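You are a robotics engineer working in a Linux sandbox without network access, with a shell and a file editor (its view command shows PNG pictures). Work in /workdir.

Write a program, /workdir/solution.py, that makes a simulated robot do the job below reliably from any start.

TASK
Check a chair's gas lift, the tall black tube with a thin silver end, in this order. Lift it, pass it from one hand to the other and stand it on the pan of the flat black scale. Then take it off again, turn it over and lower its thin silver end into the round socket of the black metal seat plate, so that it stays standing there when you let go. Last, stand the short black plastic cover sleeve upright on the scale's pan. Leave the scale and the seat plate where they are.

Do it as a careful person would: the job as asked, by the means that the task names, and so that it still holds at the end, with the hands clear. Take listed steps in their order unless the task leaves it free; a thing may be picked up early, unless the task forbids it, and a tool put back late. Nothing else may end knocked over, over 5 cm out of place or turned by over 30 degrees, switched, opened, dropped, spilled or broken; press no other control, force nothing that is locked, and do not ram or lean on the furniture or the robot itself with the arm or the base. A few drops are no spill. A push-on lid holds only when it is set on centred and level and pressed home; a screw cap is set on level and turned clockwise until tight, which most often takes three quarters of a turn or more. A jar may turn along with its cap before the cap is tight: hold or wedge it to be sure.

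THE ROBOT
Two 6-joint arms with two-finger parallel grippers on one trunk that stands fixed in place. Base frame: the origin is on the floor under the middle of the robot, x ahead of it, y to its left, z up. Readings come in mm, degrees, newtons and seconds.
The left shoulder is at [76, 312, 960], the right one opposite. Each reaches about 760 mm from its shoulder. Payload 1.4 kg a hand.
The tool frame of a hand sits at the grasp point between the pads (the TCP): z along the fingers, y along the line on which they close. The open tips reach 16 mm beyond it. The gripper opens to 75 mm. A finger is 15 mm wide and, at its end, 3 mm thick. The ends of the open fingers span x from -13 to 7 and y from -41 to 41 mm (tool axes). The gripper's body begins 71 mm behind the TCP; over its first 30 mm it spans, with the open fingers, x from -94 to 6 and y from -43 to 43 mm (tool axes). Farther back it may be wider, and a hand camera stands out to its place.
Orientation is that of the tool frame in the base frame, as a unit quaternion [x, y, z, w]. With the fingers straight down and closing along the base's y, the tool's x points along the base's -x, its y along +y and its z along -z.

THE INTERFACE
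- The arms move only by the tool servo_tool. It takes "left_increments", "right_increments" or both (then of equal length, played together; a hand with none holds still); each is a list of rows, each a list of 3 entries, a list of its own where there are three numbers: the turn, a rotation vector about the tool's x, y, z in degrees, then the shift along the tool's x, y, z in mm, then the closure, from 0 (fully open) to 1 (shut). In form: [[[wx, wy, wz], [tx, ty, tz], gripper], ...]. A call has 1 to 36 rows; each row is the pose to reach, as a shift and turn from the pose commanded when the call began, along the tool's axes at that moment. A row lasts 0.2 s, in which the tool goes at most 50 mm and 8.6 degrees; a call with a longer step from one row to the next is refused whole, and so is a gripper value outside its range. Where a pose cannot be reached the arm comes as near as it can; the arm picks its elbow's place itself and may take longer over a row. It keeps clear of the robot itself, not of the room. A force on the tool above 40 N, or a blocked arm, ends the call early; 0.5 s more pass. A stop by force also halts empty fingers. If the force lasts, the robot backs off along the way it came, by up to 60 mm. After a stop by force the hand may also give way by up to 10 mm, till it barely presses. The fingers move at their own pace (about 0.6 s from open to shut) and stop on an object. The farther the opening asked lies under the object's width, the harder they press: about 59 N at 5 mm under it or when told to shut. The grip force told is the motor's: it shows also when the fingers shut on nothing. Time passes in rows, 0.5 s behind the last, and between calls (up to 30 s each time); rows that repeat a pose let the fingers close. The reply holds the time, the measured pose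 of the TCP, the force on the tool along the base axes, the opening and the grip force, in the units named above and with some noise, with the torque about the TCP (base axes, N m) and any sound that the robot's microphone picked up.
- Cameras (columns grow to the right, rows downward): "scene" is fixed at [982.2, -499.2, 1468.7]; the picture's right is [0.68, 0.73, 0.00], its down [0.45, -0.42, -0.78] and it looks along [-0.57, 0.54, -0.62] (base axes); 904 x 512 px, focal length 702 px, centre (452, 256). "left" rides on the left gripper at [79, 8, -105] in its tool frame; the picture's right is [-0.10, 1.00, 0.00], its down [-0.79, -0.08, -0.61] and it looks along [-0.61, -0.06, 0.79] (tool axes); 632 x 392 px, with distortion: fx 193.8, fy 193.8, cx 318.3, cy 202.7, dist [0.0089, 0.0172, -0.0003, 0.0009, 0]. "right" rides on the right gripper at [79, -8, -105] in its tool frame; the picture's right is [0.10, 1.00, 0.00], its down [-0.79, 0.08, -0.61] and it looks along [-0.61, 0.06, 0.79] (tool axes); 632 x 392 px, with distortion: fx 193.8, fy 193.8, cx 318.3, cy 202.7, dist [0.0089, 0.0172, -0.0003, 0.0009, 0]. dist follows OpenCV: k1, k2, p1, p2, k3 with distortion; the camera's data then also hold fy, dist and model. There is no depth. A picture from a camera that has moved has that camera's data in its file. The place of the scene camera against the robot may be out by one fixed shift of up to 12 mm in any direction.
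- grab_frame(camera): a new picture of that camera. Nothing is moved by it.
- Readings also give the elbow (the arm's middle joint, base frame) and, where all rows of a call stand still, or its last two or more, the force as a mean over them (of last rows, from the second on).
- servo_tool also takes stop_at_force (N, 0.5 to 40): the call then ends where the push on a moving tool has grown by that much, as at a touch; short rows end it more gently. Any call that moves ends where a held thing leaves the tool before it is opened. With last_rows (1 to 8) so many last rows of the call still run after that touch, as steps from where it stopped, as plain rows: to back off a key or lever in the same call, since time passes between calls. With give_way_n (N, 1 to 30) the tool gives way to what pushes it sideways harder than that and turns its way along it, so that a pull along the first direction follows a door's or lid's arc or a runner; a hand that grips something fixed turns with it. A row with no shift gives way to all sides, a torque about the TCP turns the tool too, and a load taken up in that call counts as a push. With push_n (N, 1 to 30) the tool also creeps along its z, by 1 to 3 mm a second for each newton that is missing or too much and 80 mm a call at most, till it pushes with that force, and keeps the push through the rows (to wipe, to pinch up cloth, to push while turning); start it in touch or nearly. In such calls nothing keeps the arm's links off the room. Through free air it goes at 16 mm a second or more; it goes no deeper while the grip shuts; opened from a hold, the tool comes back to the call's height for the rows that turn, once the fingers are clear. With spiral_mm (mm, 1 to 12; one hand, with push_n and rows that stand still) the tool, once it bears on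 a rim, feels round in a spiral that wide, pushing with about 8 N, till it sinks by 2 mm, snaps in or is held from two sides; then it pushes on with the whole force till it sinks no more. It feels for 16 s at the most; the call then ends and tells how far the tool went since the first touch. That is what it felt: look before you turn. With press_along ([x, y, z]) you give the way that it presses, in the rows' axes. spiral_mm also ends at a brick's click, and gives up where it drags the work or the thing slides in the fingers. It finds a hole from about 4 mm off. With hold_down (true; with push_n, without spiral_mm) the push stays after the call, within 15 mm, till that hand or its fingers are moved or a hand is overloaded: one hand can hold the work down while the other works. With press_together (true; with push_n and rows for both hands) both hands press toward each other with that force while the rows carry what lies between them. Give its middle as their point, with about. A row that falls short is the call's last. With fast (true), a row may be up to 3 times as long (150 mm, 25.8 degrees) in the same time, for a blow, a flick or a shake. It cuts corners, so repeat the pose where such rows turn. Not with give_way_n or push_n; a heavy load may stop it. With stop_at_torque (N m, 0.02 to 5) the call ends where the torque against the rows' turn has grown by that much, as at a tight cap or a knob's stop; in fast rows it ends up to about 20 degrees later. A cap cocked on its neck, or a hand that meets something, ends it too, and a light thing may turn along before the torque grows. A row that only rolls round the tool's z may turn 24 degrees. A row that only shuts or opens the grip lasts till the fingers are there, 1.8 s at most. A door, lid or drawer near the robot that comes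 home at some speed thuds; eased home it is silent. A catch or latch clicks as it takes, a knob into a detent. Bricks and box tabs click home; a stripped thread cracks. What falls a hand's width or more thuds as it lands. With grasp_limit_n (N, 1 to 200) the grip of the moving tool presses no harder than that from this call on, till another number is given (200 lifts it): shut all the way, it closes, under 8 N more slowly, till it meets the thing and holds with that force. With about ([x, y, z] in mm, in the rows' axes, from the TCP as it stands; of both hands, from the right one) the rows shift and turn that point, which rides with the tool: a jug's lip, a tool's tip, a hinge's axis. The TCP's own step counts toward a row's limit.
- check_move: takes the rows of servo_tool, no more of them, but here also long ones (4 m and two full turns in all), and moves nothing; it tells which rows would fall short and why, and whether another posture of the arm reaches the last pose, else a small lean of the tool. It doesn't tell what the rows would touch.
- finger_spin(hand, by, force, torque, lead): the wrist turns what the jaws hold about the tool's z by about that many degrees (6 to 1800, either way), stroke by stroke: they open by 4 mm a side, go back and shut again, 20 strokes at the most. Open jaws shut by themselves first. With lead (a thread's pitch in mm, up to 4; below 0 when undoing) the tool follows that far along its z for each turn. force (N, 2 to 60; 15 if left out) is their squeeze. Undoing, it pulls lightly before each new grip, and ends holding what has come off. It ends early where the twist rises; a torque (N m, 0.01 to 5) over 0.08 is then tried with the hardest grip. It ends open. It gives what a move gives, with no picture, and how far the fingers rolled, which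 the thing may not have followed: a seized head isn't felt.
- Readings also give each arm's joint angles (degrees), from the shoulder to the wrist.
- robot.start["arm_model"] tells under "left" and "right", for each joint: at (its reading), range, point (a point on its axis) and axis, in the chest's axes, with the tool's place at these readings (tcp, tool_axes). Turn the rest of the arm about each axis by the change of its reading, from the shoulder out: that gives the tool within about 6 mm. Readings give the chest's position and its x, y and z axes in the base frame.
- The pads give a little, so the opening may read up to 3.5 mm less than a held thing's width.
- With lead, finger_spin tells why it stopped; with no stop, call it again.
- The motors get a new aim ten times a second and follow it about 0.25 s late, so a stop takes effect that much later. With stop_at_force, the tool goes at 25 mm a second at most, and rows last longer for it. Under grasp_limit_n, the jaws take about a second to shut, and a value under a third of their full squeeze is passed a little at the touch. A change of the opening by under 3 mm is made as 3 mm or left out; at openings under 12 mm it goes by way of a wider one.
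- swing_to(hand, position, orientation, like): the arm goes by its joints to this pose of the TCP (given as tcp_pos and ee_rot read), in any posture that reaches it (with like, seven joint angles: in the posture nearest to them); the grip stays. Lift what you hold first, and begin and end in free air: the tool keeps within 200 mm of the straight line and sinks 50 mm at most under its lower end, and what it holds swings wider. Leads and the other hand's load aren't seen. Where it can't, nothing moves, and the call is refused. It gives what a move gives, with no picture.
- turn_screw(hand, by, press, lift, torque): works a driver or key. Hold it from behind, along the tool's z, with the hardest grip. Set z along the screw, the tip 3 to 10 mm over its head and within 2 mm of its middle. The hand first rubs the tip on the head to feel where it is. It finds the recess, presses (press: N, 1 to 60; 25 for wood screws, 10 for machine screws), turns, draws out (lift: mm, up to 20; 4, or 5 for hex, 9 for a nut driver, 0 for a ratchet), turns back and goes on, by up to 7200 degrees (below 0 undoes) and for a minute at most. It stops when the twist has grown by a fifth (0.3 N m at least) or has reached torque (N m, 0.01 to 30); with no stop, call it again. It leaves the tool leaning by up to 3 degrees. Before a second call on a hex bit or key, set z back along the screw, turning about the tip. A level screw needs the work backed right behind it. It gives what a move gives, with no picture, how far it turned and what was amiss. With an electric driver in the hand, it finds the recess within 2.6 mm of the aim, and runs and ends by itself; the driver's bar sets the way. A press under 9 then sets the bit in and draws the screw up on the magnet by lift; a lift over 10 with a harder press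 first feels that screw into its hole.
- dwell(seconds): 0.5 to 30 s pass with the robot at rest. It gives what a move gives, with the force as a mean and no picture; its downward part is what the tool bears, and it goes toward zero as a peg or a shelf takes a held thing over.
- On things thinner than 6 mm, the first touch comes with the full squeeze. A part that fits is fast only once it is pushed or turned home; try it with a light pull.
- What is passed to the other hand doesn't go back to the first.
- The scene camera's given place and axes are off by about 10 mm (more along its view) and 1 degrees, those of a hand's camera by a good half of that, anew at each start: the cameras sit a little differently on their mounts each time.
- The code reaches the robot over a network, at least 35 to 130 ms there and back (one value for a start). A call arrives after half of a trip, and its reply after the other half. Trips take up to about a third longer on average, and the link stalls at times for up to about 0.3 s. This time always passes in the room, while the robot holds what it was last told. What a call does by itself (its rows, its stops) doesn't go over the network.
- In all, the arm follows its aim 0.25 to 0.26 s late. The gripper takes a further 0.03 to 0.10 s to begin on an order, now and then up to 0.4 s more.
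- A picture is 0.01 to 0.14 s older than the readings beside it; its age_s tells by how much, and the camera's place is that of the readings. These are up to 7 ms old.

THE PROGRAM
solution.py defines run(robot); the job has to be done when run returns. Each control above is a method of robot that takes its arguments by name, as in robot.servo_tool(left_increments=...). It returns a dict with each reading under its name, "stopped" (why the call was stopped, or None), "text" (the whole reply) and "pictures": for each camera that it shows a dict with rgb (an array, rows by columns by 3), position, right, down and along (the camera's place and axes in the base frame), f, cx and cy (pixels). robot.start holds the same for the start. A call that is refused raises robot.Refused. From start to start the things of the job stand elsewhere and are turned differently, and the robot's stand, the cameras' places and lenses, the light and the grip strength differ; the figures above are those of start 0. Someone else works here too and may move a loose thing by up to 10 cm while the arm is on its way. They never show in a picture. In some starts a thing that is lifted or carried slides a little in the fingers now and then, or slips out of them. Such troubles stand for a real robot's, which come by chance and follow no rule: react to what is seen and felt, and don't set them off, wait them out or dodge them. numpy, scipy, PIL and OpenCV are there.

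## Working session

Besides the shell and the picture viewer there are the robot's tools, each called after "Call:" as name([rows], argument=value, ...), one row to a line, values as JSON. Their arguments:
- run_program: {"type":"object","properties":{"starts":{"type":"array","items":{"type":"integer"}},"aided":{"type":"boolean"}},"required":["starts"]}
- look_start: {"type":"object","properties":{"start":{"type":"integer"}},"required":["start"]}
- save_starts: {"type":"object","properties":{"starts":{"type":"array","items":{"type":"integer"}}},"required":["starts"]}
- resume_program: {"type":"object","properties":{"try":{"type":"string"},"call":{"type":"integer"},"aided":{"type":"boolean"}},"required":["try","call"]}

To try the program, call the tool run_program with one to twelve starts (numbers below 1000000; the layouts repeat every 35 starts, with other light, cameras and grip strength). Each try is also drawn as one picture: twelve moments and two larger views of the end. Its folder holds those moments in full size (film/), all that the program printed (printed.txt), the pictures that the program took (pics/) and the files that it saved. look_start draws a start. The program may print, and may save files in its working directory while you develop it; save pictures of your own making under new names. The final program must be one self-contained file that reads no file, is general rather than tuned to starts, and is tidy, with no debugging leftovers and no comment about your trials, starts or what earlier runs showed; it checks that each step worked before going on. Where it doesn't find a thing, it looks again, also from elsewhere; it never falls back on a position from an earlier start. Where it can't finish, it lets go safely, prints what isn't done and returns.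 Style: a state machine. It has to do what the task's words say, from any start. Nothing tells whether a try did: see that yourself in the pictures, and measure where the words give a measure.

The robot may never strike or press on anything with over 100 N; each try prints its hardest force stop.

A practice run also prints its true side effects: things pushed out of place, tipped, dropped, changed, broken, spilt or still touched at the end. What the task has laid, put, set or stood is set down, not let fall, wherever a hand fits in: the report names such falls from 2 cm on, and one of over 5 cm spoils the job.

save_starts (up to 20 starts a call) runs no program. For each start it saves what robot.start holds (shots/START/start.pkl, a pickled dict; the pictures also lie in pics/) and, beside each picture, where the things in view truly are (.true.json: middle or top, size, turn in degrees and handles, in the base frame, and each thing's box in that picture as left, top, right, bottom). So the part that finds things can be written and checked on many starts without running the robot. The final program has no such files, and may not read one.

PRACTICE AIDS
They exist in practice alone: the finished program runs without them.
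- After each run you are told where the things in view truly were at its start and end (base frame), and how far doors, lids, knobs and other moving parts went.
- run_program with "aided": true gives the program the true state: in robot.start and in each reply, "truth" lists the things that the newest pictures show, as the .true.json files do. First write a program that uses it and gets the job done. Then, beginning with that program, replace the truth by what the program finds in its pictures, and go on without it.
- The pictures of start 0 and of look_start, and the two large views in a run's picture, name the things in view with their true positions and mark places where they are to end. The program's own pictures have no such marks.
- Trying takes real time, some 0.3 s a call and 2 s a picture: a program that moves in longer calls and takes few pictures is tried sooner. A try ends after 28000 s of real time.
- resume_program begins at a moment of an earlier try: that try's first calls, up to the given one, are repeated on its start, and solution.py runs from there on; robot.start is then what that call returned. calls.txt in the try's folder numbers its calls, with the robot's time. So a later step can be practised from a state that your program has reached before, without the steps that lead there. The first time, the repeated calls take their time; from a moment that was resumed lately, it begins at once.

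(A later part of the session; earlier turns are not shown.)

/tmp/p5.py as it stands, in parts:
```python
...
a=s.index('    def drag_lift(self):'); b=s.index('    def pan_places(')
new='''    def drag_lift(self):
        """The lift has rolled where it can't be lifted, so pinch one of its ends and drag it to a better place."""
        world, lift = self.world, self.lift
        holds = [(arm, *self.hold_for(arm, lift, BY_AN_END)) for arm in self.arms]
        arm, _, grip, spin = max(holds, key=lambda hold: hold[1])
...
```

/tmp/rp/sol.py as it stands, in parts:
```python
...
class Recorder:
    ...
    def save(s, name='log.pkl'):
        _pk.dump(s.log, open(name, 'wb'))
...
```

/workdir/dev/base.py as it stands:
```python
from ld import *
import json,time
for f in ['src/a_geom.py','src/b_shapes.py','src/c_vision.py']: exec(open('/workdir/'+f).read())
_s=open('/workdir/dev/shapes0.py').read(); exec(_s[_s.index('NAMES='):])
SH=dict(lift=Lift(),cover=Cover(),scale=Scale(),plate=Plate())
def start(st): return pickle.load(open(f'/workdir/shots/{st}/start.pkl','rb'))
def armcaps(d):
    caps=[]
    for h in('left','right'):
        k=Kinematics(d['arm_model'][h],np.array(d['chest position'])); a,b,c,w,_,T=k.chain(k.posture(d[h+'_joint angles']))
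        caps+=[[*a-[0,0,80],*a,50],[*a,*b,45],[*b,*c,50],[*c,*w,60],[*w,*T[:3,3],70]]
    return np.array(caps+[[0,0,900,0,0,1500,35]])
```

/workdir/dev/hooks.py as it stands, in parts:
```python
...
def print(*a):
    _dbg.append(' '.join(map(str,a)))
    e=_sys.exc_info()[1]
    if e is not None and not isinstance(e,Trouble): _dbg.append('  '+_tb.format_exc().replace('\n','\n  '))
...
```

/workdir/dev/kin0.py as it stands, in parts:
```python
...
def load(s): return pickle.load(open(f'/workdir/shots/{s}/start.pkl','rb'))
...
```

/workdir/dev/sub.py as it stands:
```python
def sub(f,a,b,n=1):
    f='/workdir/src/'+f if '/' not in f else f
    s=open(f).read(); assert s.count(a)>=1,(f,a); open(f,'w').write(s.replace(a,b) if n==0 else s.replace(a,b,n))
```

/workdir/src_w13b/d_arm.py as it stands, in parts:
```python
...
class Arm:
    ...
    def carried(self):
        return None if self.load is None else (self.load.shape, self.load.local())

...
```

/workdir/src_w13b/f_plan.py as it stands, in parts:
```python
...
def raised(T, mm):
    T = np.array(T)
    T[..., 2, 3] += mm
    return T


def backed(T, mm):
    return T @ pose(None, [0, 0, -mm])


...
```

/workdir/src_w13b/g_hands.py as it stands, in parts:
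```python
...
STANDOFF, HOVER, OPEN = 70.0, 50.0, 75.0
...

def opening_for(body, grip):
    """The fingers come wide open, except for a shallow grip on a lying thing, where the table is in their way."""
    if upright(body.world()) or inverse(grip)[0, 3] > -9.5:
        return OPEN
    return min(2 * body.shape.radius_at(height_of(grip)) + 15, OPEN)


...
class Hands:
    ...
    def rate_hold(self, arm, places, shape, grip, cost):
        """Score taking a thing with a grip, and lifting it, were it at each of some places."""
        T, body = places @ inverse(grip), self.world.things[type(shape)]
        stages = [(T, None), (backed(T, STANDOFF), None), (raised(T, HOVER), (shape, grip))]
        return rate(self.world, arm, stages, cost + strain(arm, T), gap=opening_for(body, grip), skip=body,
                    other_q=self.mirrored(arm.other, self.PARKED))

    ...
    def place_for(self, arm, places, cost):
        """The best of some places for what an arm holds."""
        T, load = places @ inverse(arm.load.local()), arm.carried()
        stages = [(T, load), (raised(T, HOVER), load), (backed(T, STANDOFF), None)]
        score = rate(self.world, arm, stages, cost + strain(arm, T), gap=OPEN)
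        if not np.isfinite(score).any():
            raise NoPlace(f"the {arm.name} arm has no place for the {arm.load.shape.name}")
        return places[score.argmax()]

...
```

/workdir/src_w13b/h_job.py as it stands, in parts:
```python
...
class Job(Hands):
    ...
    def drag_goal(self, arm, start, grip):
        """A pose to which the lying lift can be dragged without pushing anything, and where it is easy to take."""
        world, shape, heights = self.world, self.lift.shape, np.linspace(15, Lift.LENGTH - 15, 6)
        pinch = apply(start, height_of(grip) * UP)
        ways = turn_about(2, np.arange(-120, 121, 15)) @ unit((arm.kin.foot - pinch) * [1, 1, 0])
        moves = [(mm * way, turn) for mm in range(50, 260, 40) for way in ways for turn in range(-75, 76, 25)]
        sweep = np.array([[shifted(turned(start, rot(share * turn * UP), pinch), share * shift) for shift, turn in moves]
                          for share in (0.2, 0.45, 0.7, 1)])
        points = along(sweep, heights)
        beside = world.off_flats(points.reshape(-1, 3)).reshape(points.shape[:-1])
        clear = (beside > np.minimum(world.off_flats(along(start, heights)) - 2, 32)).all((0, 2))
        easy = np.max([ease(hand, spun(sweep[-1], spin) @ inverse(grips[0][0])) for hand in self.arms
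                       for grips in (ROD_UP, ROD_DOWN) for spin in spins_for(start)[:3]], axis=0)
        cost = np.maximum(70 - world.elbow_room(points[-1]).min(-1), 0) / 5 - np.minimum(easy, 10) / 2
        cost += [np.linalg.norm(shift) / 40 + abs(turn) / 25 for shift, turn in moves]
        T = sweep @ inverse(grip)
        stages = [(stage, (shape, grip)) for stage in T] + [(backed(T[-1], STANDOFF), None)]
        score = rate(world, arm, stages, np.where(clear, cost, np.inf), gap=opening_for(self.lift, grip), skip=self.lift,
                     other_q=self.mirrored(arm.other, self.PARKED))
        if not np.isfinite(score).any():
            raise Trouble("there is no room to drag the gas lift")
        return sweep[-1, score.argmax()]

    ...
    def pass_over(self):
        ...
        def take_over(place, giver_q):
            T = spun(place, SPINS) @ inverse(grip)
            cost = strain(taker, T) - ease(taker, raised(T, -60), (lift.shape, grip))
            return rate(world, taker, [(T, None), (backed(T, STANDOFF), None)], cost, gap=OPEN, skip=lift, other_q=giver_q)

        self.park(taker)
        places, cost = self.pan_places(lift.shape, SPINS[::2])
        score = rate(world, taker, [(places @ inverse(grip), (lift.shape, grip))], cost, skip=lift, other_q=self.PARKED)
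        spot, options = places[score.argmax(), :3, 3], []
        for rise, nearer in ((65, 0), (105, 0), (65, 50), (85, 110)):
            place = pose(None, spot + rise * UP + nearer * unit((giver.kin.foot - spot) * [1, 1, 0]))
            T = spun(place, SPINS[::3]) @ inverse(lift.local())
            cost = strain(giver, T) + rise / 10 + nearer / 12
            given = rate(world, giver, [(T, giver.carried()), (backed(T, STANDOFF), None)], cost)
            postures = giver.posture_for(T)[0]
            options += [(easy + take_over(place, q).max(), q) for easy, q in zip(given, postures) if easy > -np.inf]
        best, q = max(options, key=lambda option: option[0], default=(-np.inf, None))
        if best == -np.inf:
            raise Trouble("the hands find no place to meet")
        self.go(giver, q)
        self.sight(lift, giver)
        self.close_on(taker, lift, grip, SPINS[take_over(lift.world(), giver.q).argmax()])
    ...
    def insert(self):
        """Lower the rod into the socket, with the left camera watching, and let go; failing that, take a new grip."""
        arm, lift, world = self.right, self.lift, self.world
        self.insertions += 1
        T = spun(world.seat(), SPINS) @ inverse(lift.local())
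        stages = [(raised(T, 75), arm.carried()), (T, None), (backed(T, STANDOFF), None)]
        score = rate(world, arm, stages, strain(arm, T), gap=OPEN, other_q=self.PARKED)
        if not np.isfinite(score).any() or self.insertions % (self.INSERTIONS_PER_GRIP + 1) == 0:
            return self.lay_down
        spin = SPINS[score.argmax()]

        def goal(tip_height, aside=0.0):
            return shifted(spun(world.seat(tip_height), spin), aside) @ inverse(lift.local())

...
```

View /tmp/a.png

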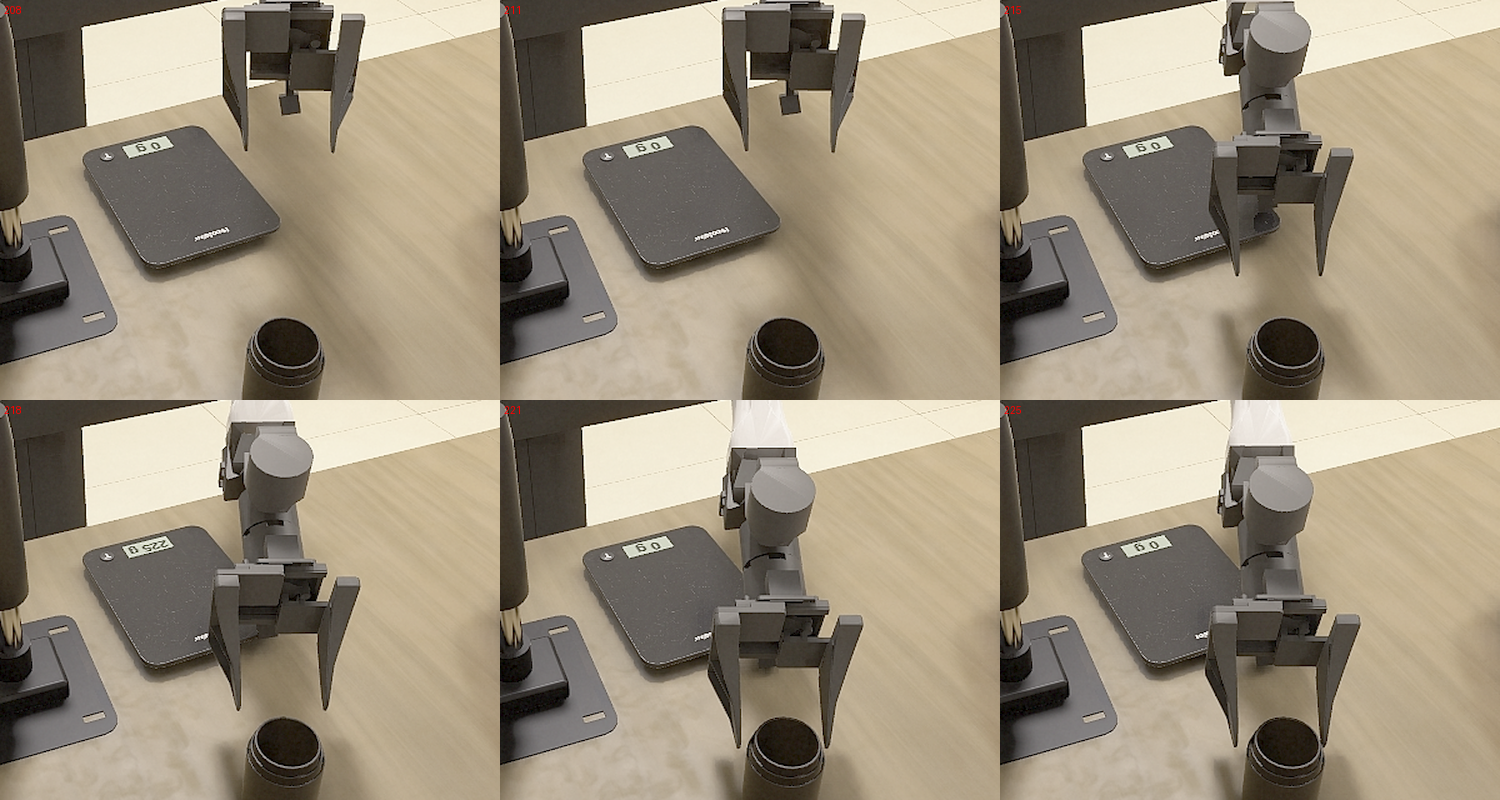

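```bash
cd /workdir && python3 - <<'E'
import sys
sys.path.insert(0,'dev')
from sub import sub
sub('g_hands.py','''def opening_for(body, grip):
''','''def way_out(T):
    """The stages in which an open hand draws back from poses T, or comes up to them."""
    return [(backed(T, mm), None) for mm in np.linspace(0, STANDOFF, 5)]


def opening_for(body, grip):
''')
sub('g_hands.py','''        stages = [(T, None), (backed(T, STANDOFF), None), (raised(T, HOVER), (shape, grip))]
''','''        stages = way_out(T) + [(raised(T, HOVER), (shape, grip))]
''')
sub('g_hands.py','''        stages = [(T, load), (raised(T, HOVER), load), (backed(T, STANDOFF), None)]
''','''        stages = [(raised(T, HOVER), load), (T, load)] + way_out(T)[1:]
''')
sub('h_job.py','''[(T, None), (backed(T, STANDOFF), None)], cost, gap=OPEN''','''way_out(T), cost, gap=OPEN''')
sub('h_job.py','''[(T, giver.carried()), (backed(T, STANDOFF), None)], cost)''','''[(T, giver.carried())] + way_out(T)[1:], cost)''')
sub('h_job.py','''[(raised(T, 75), arm.carried()), (T, None), (backed(T, STANDOFF), None)]''','''[(raised(T, 75), arm.carried())] + way_out(T)''')
sub('h_job.py''','''for stage in T] + [(backed(T[-1], STANDOFF), None)]''','''for stage in T] + way_out(T[-1])[1:]''')
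E
sed -n 88,260p runs/048_start268/calls.txt | awk '{printf "%s:%s%s ",$1,int($2),substr($4,1,2)}' | sed 's/[0-9]*:[0-9]*gr /./g'; echo; python3 - <<'E'
from PIL import Image, ImageDraw
import glob,os,json
fs=[f for f in sorted(glob.glob('runs/048_start268/pics/*_right.png')) if 100<int(os.path.basename(f)[:3])<300]
sel=[f for f in fs if json.load(open(f[:-3]+'json'))['position'][2]<905]
print(len(fs),[(os.path.basename(f)[:3],[round(x) for x in json.load(open(f[:-3]+'json'))['position']]) for f in fs])
E
```

```text
....92:169se 93:171se 94:176se ......101:201se 102:210se 103:211se ..106:214se ..109:218se ..112:222se ..115:227se 116:230se ..119:233se 120:235se 121:239se ..124:251se 125:256se ..128:260se ..131:265se 132:268se ..135:271se 136:275se ..139:286se 140:288se ..143:292se ..146:296se ..149:299se 150:302se 151:305se 152:307se 153:309se 154:313se .........164:333se ..167:337se ..170:341se ..173:343se 174:346se 175:348se 176:350se 177:352se 178:356se .........188:376se ..191:380se ..194:384se ..197:387se 198:389se 199:391se 200:393se 201:395se 202:399se .........212:418se ..215:422se ..218:426se ..221:429se 222:431se 223:433se 224:435se 225:437se 226:441se .........236:458se ..239:462se ..242:466se ..245:470se 246:473se ..249:476se 250:478se 251:482se ..254:495se 255:501se 256:509se ...260:514se 
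48 [('101', [416, -105, 994]), ('104', [416, -105, 994]), ('111', [137, -378, 1173]), ('114', [137, -378, 1173]), ('120', [318, -75, 898]), ('123', [315, -72, 852]), ('126', [352, -65, 838]), ('129', [382, -62, 824]), ('133', [383, -60, 829]), ('138', [383, -61, 879]), ('143', [426, -534, 932]), ('146', [423, -533, 893]), ('150', [422, -534, 875]), ('154', [426, -513, 941]), ('158', [402, -486, 931]), ('161', [399, -478, 897]), ('164', [400, -467, 865]), ('174', [402, -485, 1011]), ('177', [402, -485, 1011]), ('180', [402, -485, 1010]), ('183', [403, -466, 929]), ('186', [403, -457, 891]), ('189', [405, -452, 861]), ('198', [399, -466, 1000]), ('201', [399, -466, 1000]), ('204', [399, -466, 1001]), ('207', [358, -484, 932]), ('210', [367, -473, 898]), ('213', [374, -462, 867]), ('222', [356, -484, 1003]), ('225', [356, -484, 1004]), ('228', [356, -484, 1004]), ('231', [432, -490, 932]), ('234', [435, -478, 895]), ('237', [438, -469, 868]), ('246', [434, -494, 1010]), ('249', [434, -494, 1010]), ('252', [434, -494, 1010]), ('255', [398, -466, 929]), ('258', [406, -459, 894]), ('261', [416, -453, 863]), ('265', [411, -452, 860]), ('270', [412, -451, 913]), ('276', [630, -68, 956]), ('280', [633, -69, 934]), ('285', [635, -70, 898]), ('291', [597, -146, 960]), ('296', [467, -293, 964])]
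```

```bash
cd /workdir && python3 - <<'E'
from PIL import Image, ImageDraw
ns=(150,164,189,213,237,265,270,174)
out=Image.new('RGB',(1400,880))
for i,n in enumerate(ns):
    im=Image.open(f'runs/048_start268/pics/{n}_right.png').convert('RGB').crop((140,110,490,340)).point(lambda v:int(255*(v/255)**0.6))
    ImageDraw.Draw(im).text((4,4),str(n),fill=(255,0,0)); out.paste(im,((i%4)*350,(i//4)*440))
    m=n-1 if n!=174 else 172
    im=Image.open(f'runs/048_start268/pics/{m}_scene.png').convert('RGB').crop((0,230,350,440)).point(lambda v:int(255*(v/255)**0.6))
    out.paste(im,((i%4)*350,(i//4)*440+230))
out.save('/tmp/a.png')
E
cd dev; (timeout 560 python3 fake.py $(seq 0 17) > /tmp/f1.txt 2>&1 & timeout 560 python3 fake.py $(seq 18 34) > /tmp/f2.txt 2>&1; wait); cat /tmp/f1.txt /tmp/f2.txt | awk -F'|' '{printf "%s |", substr($1,1,3); for(i=6;i<=NF;i++) printf "%s|",$i; print ""}' | cut -c1-170; grep -c TROUBLE /tmp/f1.txt /tmp/f2.txt
```

```text
0 l | r:112/-11/-2 e20 | FETCH [-70.  59.] lean 153 | @401,-254 e15 | l:51/26/3 e15 | @472,40 e34 c0 29s|
1 l | r:112/-18/-2 e20 | @504,-388 e34 | l:51/26/-4 e14 | @508,-88 e31 c0 18s|
2 l | r:112/-18/-2 e20 | FETCH [-49. -40.] lean 168 | @478,-269 e27 | r:51/26/3 e14 | @458,19 e38 c8 29s|
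3 l | r:112/-18/-2 e25 | @397,-220 e18 | l:34/45/3 e26 | @414,90 e41 c0 19s|
4 l | r:112/-18/-2 e18 | @459,-319 e24 | l:51/26/3 e14 | @491,-10 e38 c0 19s|
5 l | r:112/-18/-2 e20 | @468,-242 e25 | l:34/45/3 e17 | @444,-10 e36 c14 18s|
6 l | r:112/-18/-2 e14 | FETCH [-51.  45.] lean 162 | @431,-276 e21 | l:51/26/3 e15 | @493,40 e37 c0 28s|
7 l | r:112/-18/-2 e37 | @507,-414 e36 | r:51/26/-15 e10 | @458,-101 e24 c0 22s|
8 l | r:112/-18/-2 e18 | @575,-341 e41 | l:51/26/-10 e13 | @486,-96 e33 c27 19s|
9 l | r:112/-18/-2 e19 | FETCH [-69.  47.] lean 168 | @435,-271 e22 | l:51/26/3 e15 | @542,-10 e33 c0 27s|
10  | r:112/-18/-2 e18 | @434,-231 e22 | l:51/26/3 e14 | @534,-10 e34 c0 20s|
11  | r:112/-18/-2 e18 | FETCH [-60.   9.] lean 177 | @416,-256 e19 | r:51/26/3 e18 | @493,40 e35 c0 27s|
12  | r:112/-18/-2 e18 | @528,-288 e38 | l:51/26/-15 e9 | @563,40 e36 c0 21s|
13  | r:112/-18/-2 e28 | FETCH [-58.  41.] lean 150 | @514,-145 e41 | l:51/26/3 e15 | @540,40 e36 c0 28s|
14  | r:112/-18/-2 e18 | @476,-309 e26 | r:60/21/3 e14 | @480,-92 e25 c22 22s|
15  | r:112/-11/-2 e37 | @774,-255 e16 | l:40/34/3 e19 | @522,-15 e32 c0 17s|
16  | r:112/-18/-2 e23 | @482,-271 e27 | l:51/26/-15 e11 | @489,40 e33 c0 21s|
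17  | r:112/-11/-2 e16 | FETCH [-39.  35.] lean 174 | @386,-279 e11 | l:51/26/3 e15 | @500,-10 e37 c0 28s|
18  | r:112/-18/-2 e17 | @456,-336 e24 | r:40/34/3 e20 | @458,-65 e43 c0 26s|
19  | r:112/-18/-2 e32 | FETCH [-59. -53.] lean 168 | @567,-411 e41 | r:40/34/-10 e13 | @508,-123 e42 c0 26s|
20  | r:112/-18/-2 e25 | @537,-175 e43 | l:51/26/-4 e7 | @492,40 e36 c0 25s|
21  | r:112/-18/-2 e14 | @495,-328 e30 | r:34/45/3 e18 | @408,-29 e41 c0 18s|
22  | r:112/-18/-2 e27 | FETCH [-45.  32.] lean 168 | @501,-289 e32 | l:51/26/3 e15 | @458,-43 e38 c0 25s|
23  | r:112/-18/-2 e22 | FETCH [-68.  13.] lean 168 | @596,-268 e39 | l:51/26/-4 e15 | @508,-31 e36 c0 26s|
24  | r:112/-18/-2 e41 | @516,-362 e36 | r:51/26/3 e17 | @458,-4 e35 c0 18s|
25  | r:112/-18/-2 e20 | @383,-256 e17 | l:40/34/3 e14 | @489,40 e39 c0 20s|
26  | r:112/-18/-2 e19 | @390,-312 e16 | l:51/26/-15 e10 | @458,-5 e33 c0 22s|
27  | r:112/-18/-2 e18 | @466,-278 e25 | l:34/45/3 e20 | @421,40 e41 c0 15s|
28  | r:112/-18/-2 e18 | @448,-270 e23 | l:34/45/3 e17 | @426,-10 e37 c0 16s|
29  | r:112/-18/-2 e18 | @427,-251 e21 | r:34/45/-15 e15 | @458,-27 e39 c0 23s|
30  | r:112/-18/-2 e25 | @536,-247 e40 | l:51/26/-15 e9 | @457,40 e29 c0 24s|
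31  | r:112/-18/-2 e18 | @474,-318 e26 | l:40/34/3 e20 | @458,-15 e38 c0 19s|
32  | r:112/-18/-2 e19 | @413,-341 e19 | r:34/45/3 e22 | @458,-56 e39 c0 16s|
33  | r:112/-18/-2 e18 | @422,-263 e20 | r:51/26/-15 e23 | @505,-10 e38 c0 22s|
34  | r:112/-18/-2 e24 | @544,-278 e42 | r:40/34/3 e17 | @508,3 e34 c0 19s|
/tmp/f1.txt:0
/tmp/f2.txt:0
```

View /tmp/a.png

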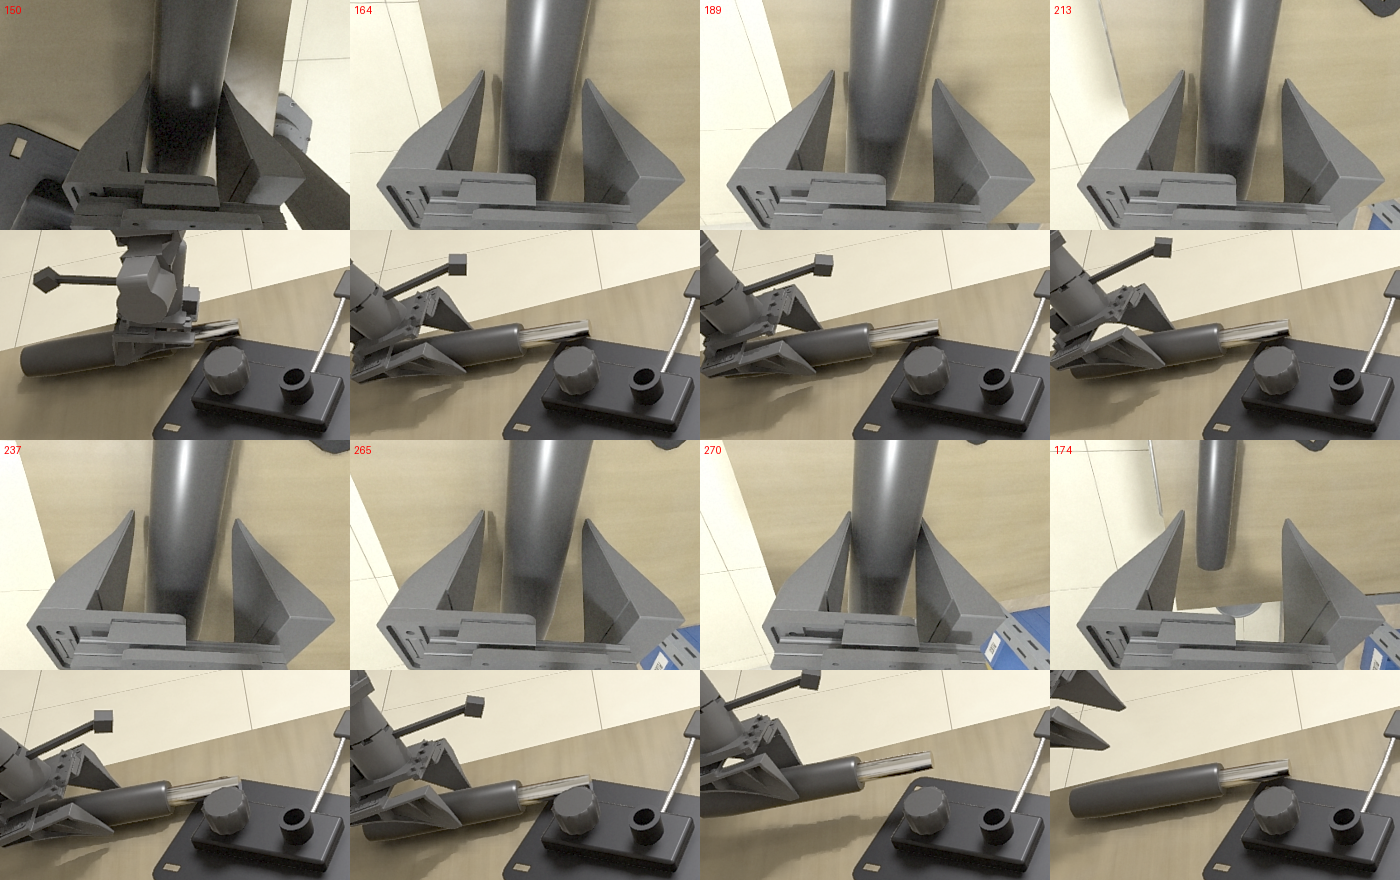

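```bash
cd /workdir && cat src/[a-h]_*.py > /tmp/new_solution.py && python3 -m py_compile /tmp/new_solution.py && diff dev/final_048.py /tmp/new_solution.py; wc -l /tmp/new_solution.py; awk 'length>130' /tmp/new_solution.py | wc -l; grep -n "print(" /tmp/new_solution.py; grep -n -i "truth\|open(\|pickle\|imwrite\|\.save" /tmp/new_solution.py
```

```text
1664a1665,1669
> def way_out(T):
>     """The stages in which an open hand draws back from poses T, or comes up to them."""
>     return [(backed(T, mm), None) for mm in np.linspace(0, STANDOFF, 5)]
> 
> 
1763c1768
<         stages = [(T, None), (backed(T, STANDOFF), None), (raised(T, HOVER), (shape, grip))]
---
>         stages = way_out(T) + [(raised(T, HOVER), (shape, grip))]
1839c1844
<         stages = [(T, load), (raised(T, HOVER), load), (backed(T, STANDOFF), None)]
---
>         stages = [(raised(T, HOVER), load), (T, load)] + way_out(T)[1:]
2084c2089
<         stages = [(stage, (shape, grip)) for stage in T] + [(backed(T[-1], STANDOFF), None)]
---
>         stages = [(stage, (shape, grip)) for stage in T] + way_out(T[-1])[1:]
2104c2109
<             return rate(world, taker, [(T, None), (backed(T, STANDOFF), None)], cost, gap=OPEN, skip=lift, other_q=giver_q)
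---
>             return rate(world, taker, way_out(T), cost, gap=OPEN, skip=lift, other_q=giver_q)
2114c2119
<             given = rate(world, giver, [(T, giver.carried()), (backed(T, STANDOFF), None)], cost)
---
>             given = rate(world, giver, [(T, giver.carried())] + way_out(T)[1:], cost)
2182c2187
<         stages = [(raised(T, 75), arm.carried()), (T, None), (backed(T, STANDOFF), None)]
---
>         stages = [(raised(T, 75), arm.carried())] + way_out(T)
2416 /tmp/new_solution.py
0
1949:                print(f"Trouble in {state.__name__}: {trouble}")
1952:                return print("The gas lift is weighed and stands in the socket; the cover sleeve stands on the scale.")
2412:        print("Not done:", "; ".join(step for step, done in steps.items() if not done) or "the last check")
```

```bash
cd /workdir && cp /tmp/new_solution.py solution.py && cp solution.py dev/final_049.py && mkdir -p src_w14a && cp src/*.py src_w14a/ && ls
```

```text
__pycache__
dev
pics
runs
shots
solution.py
src
src_old
src_v2
src_w10
src_w11
src_w12a
src_w13a
src_w13b
src_w14a
src_w6
src_w7
src_w8
src_w9
start0
```

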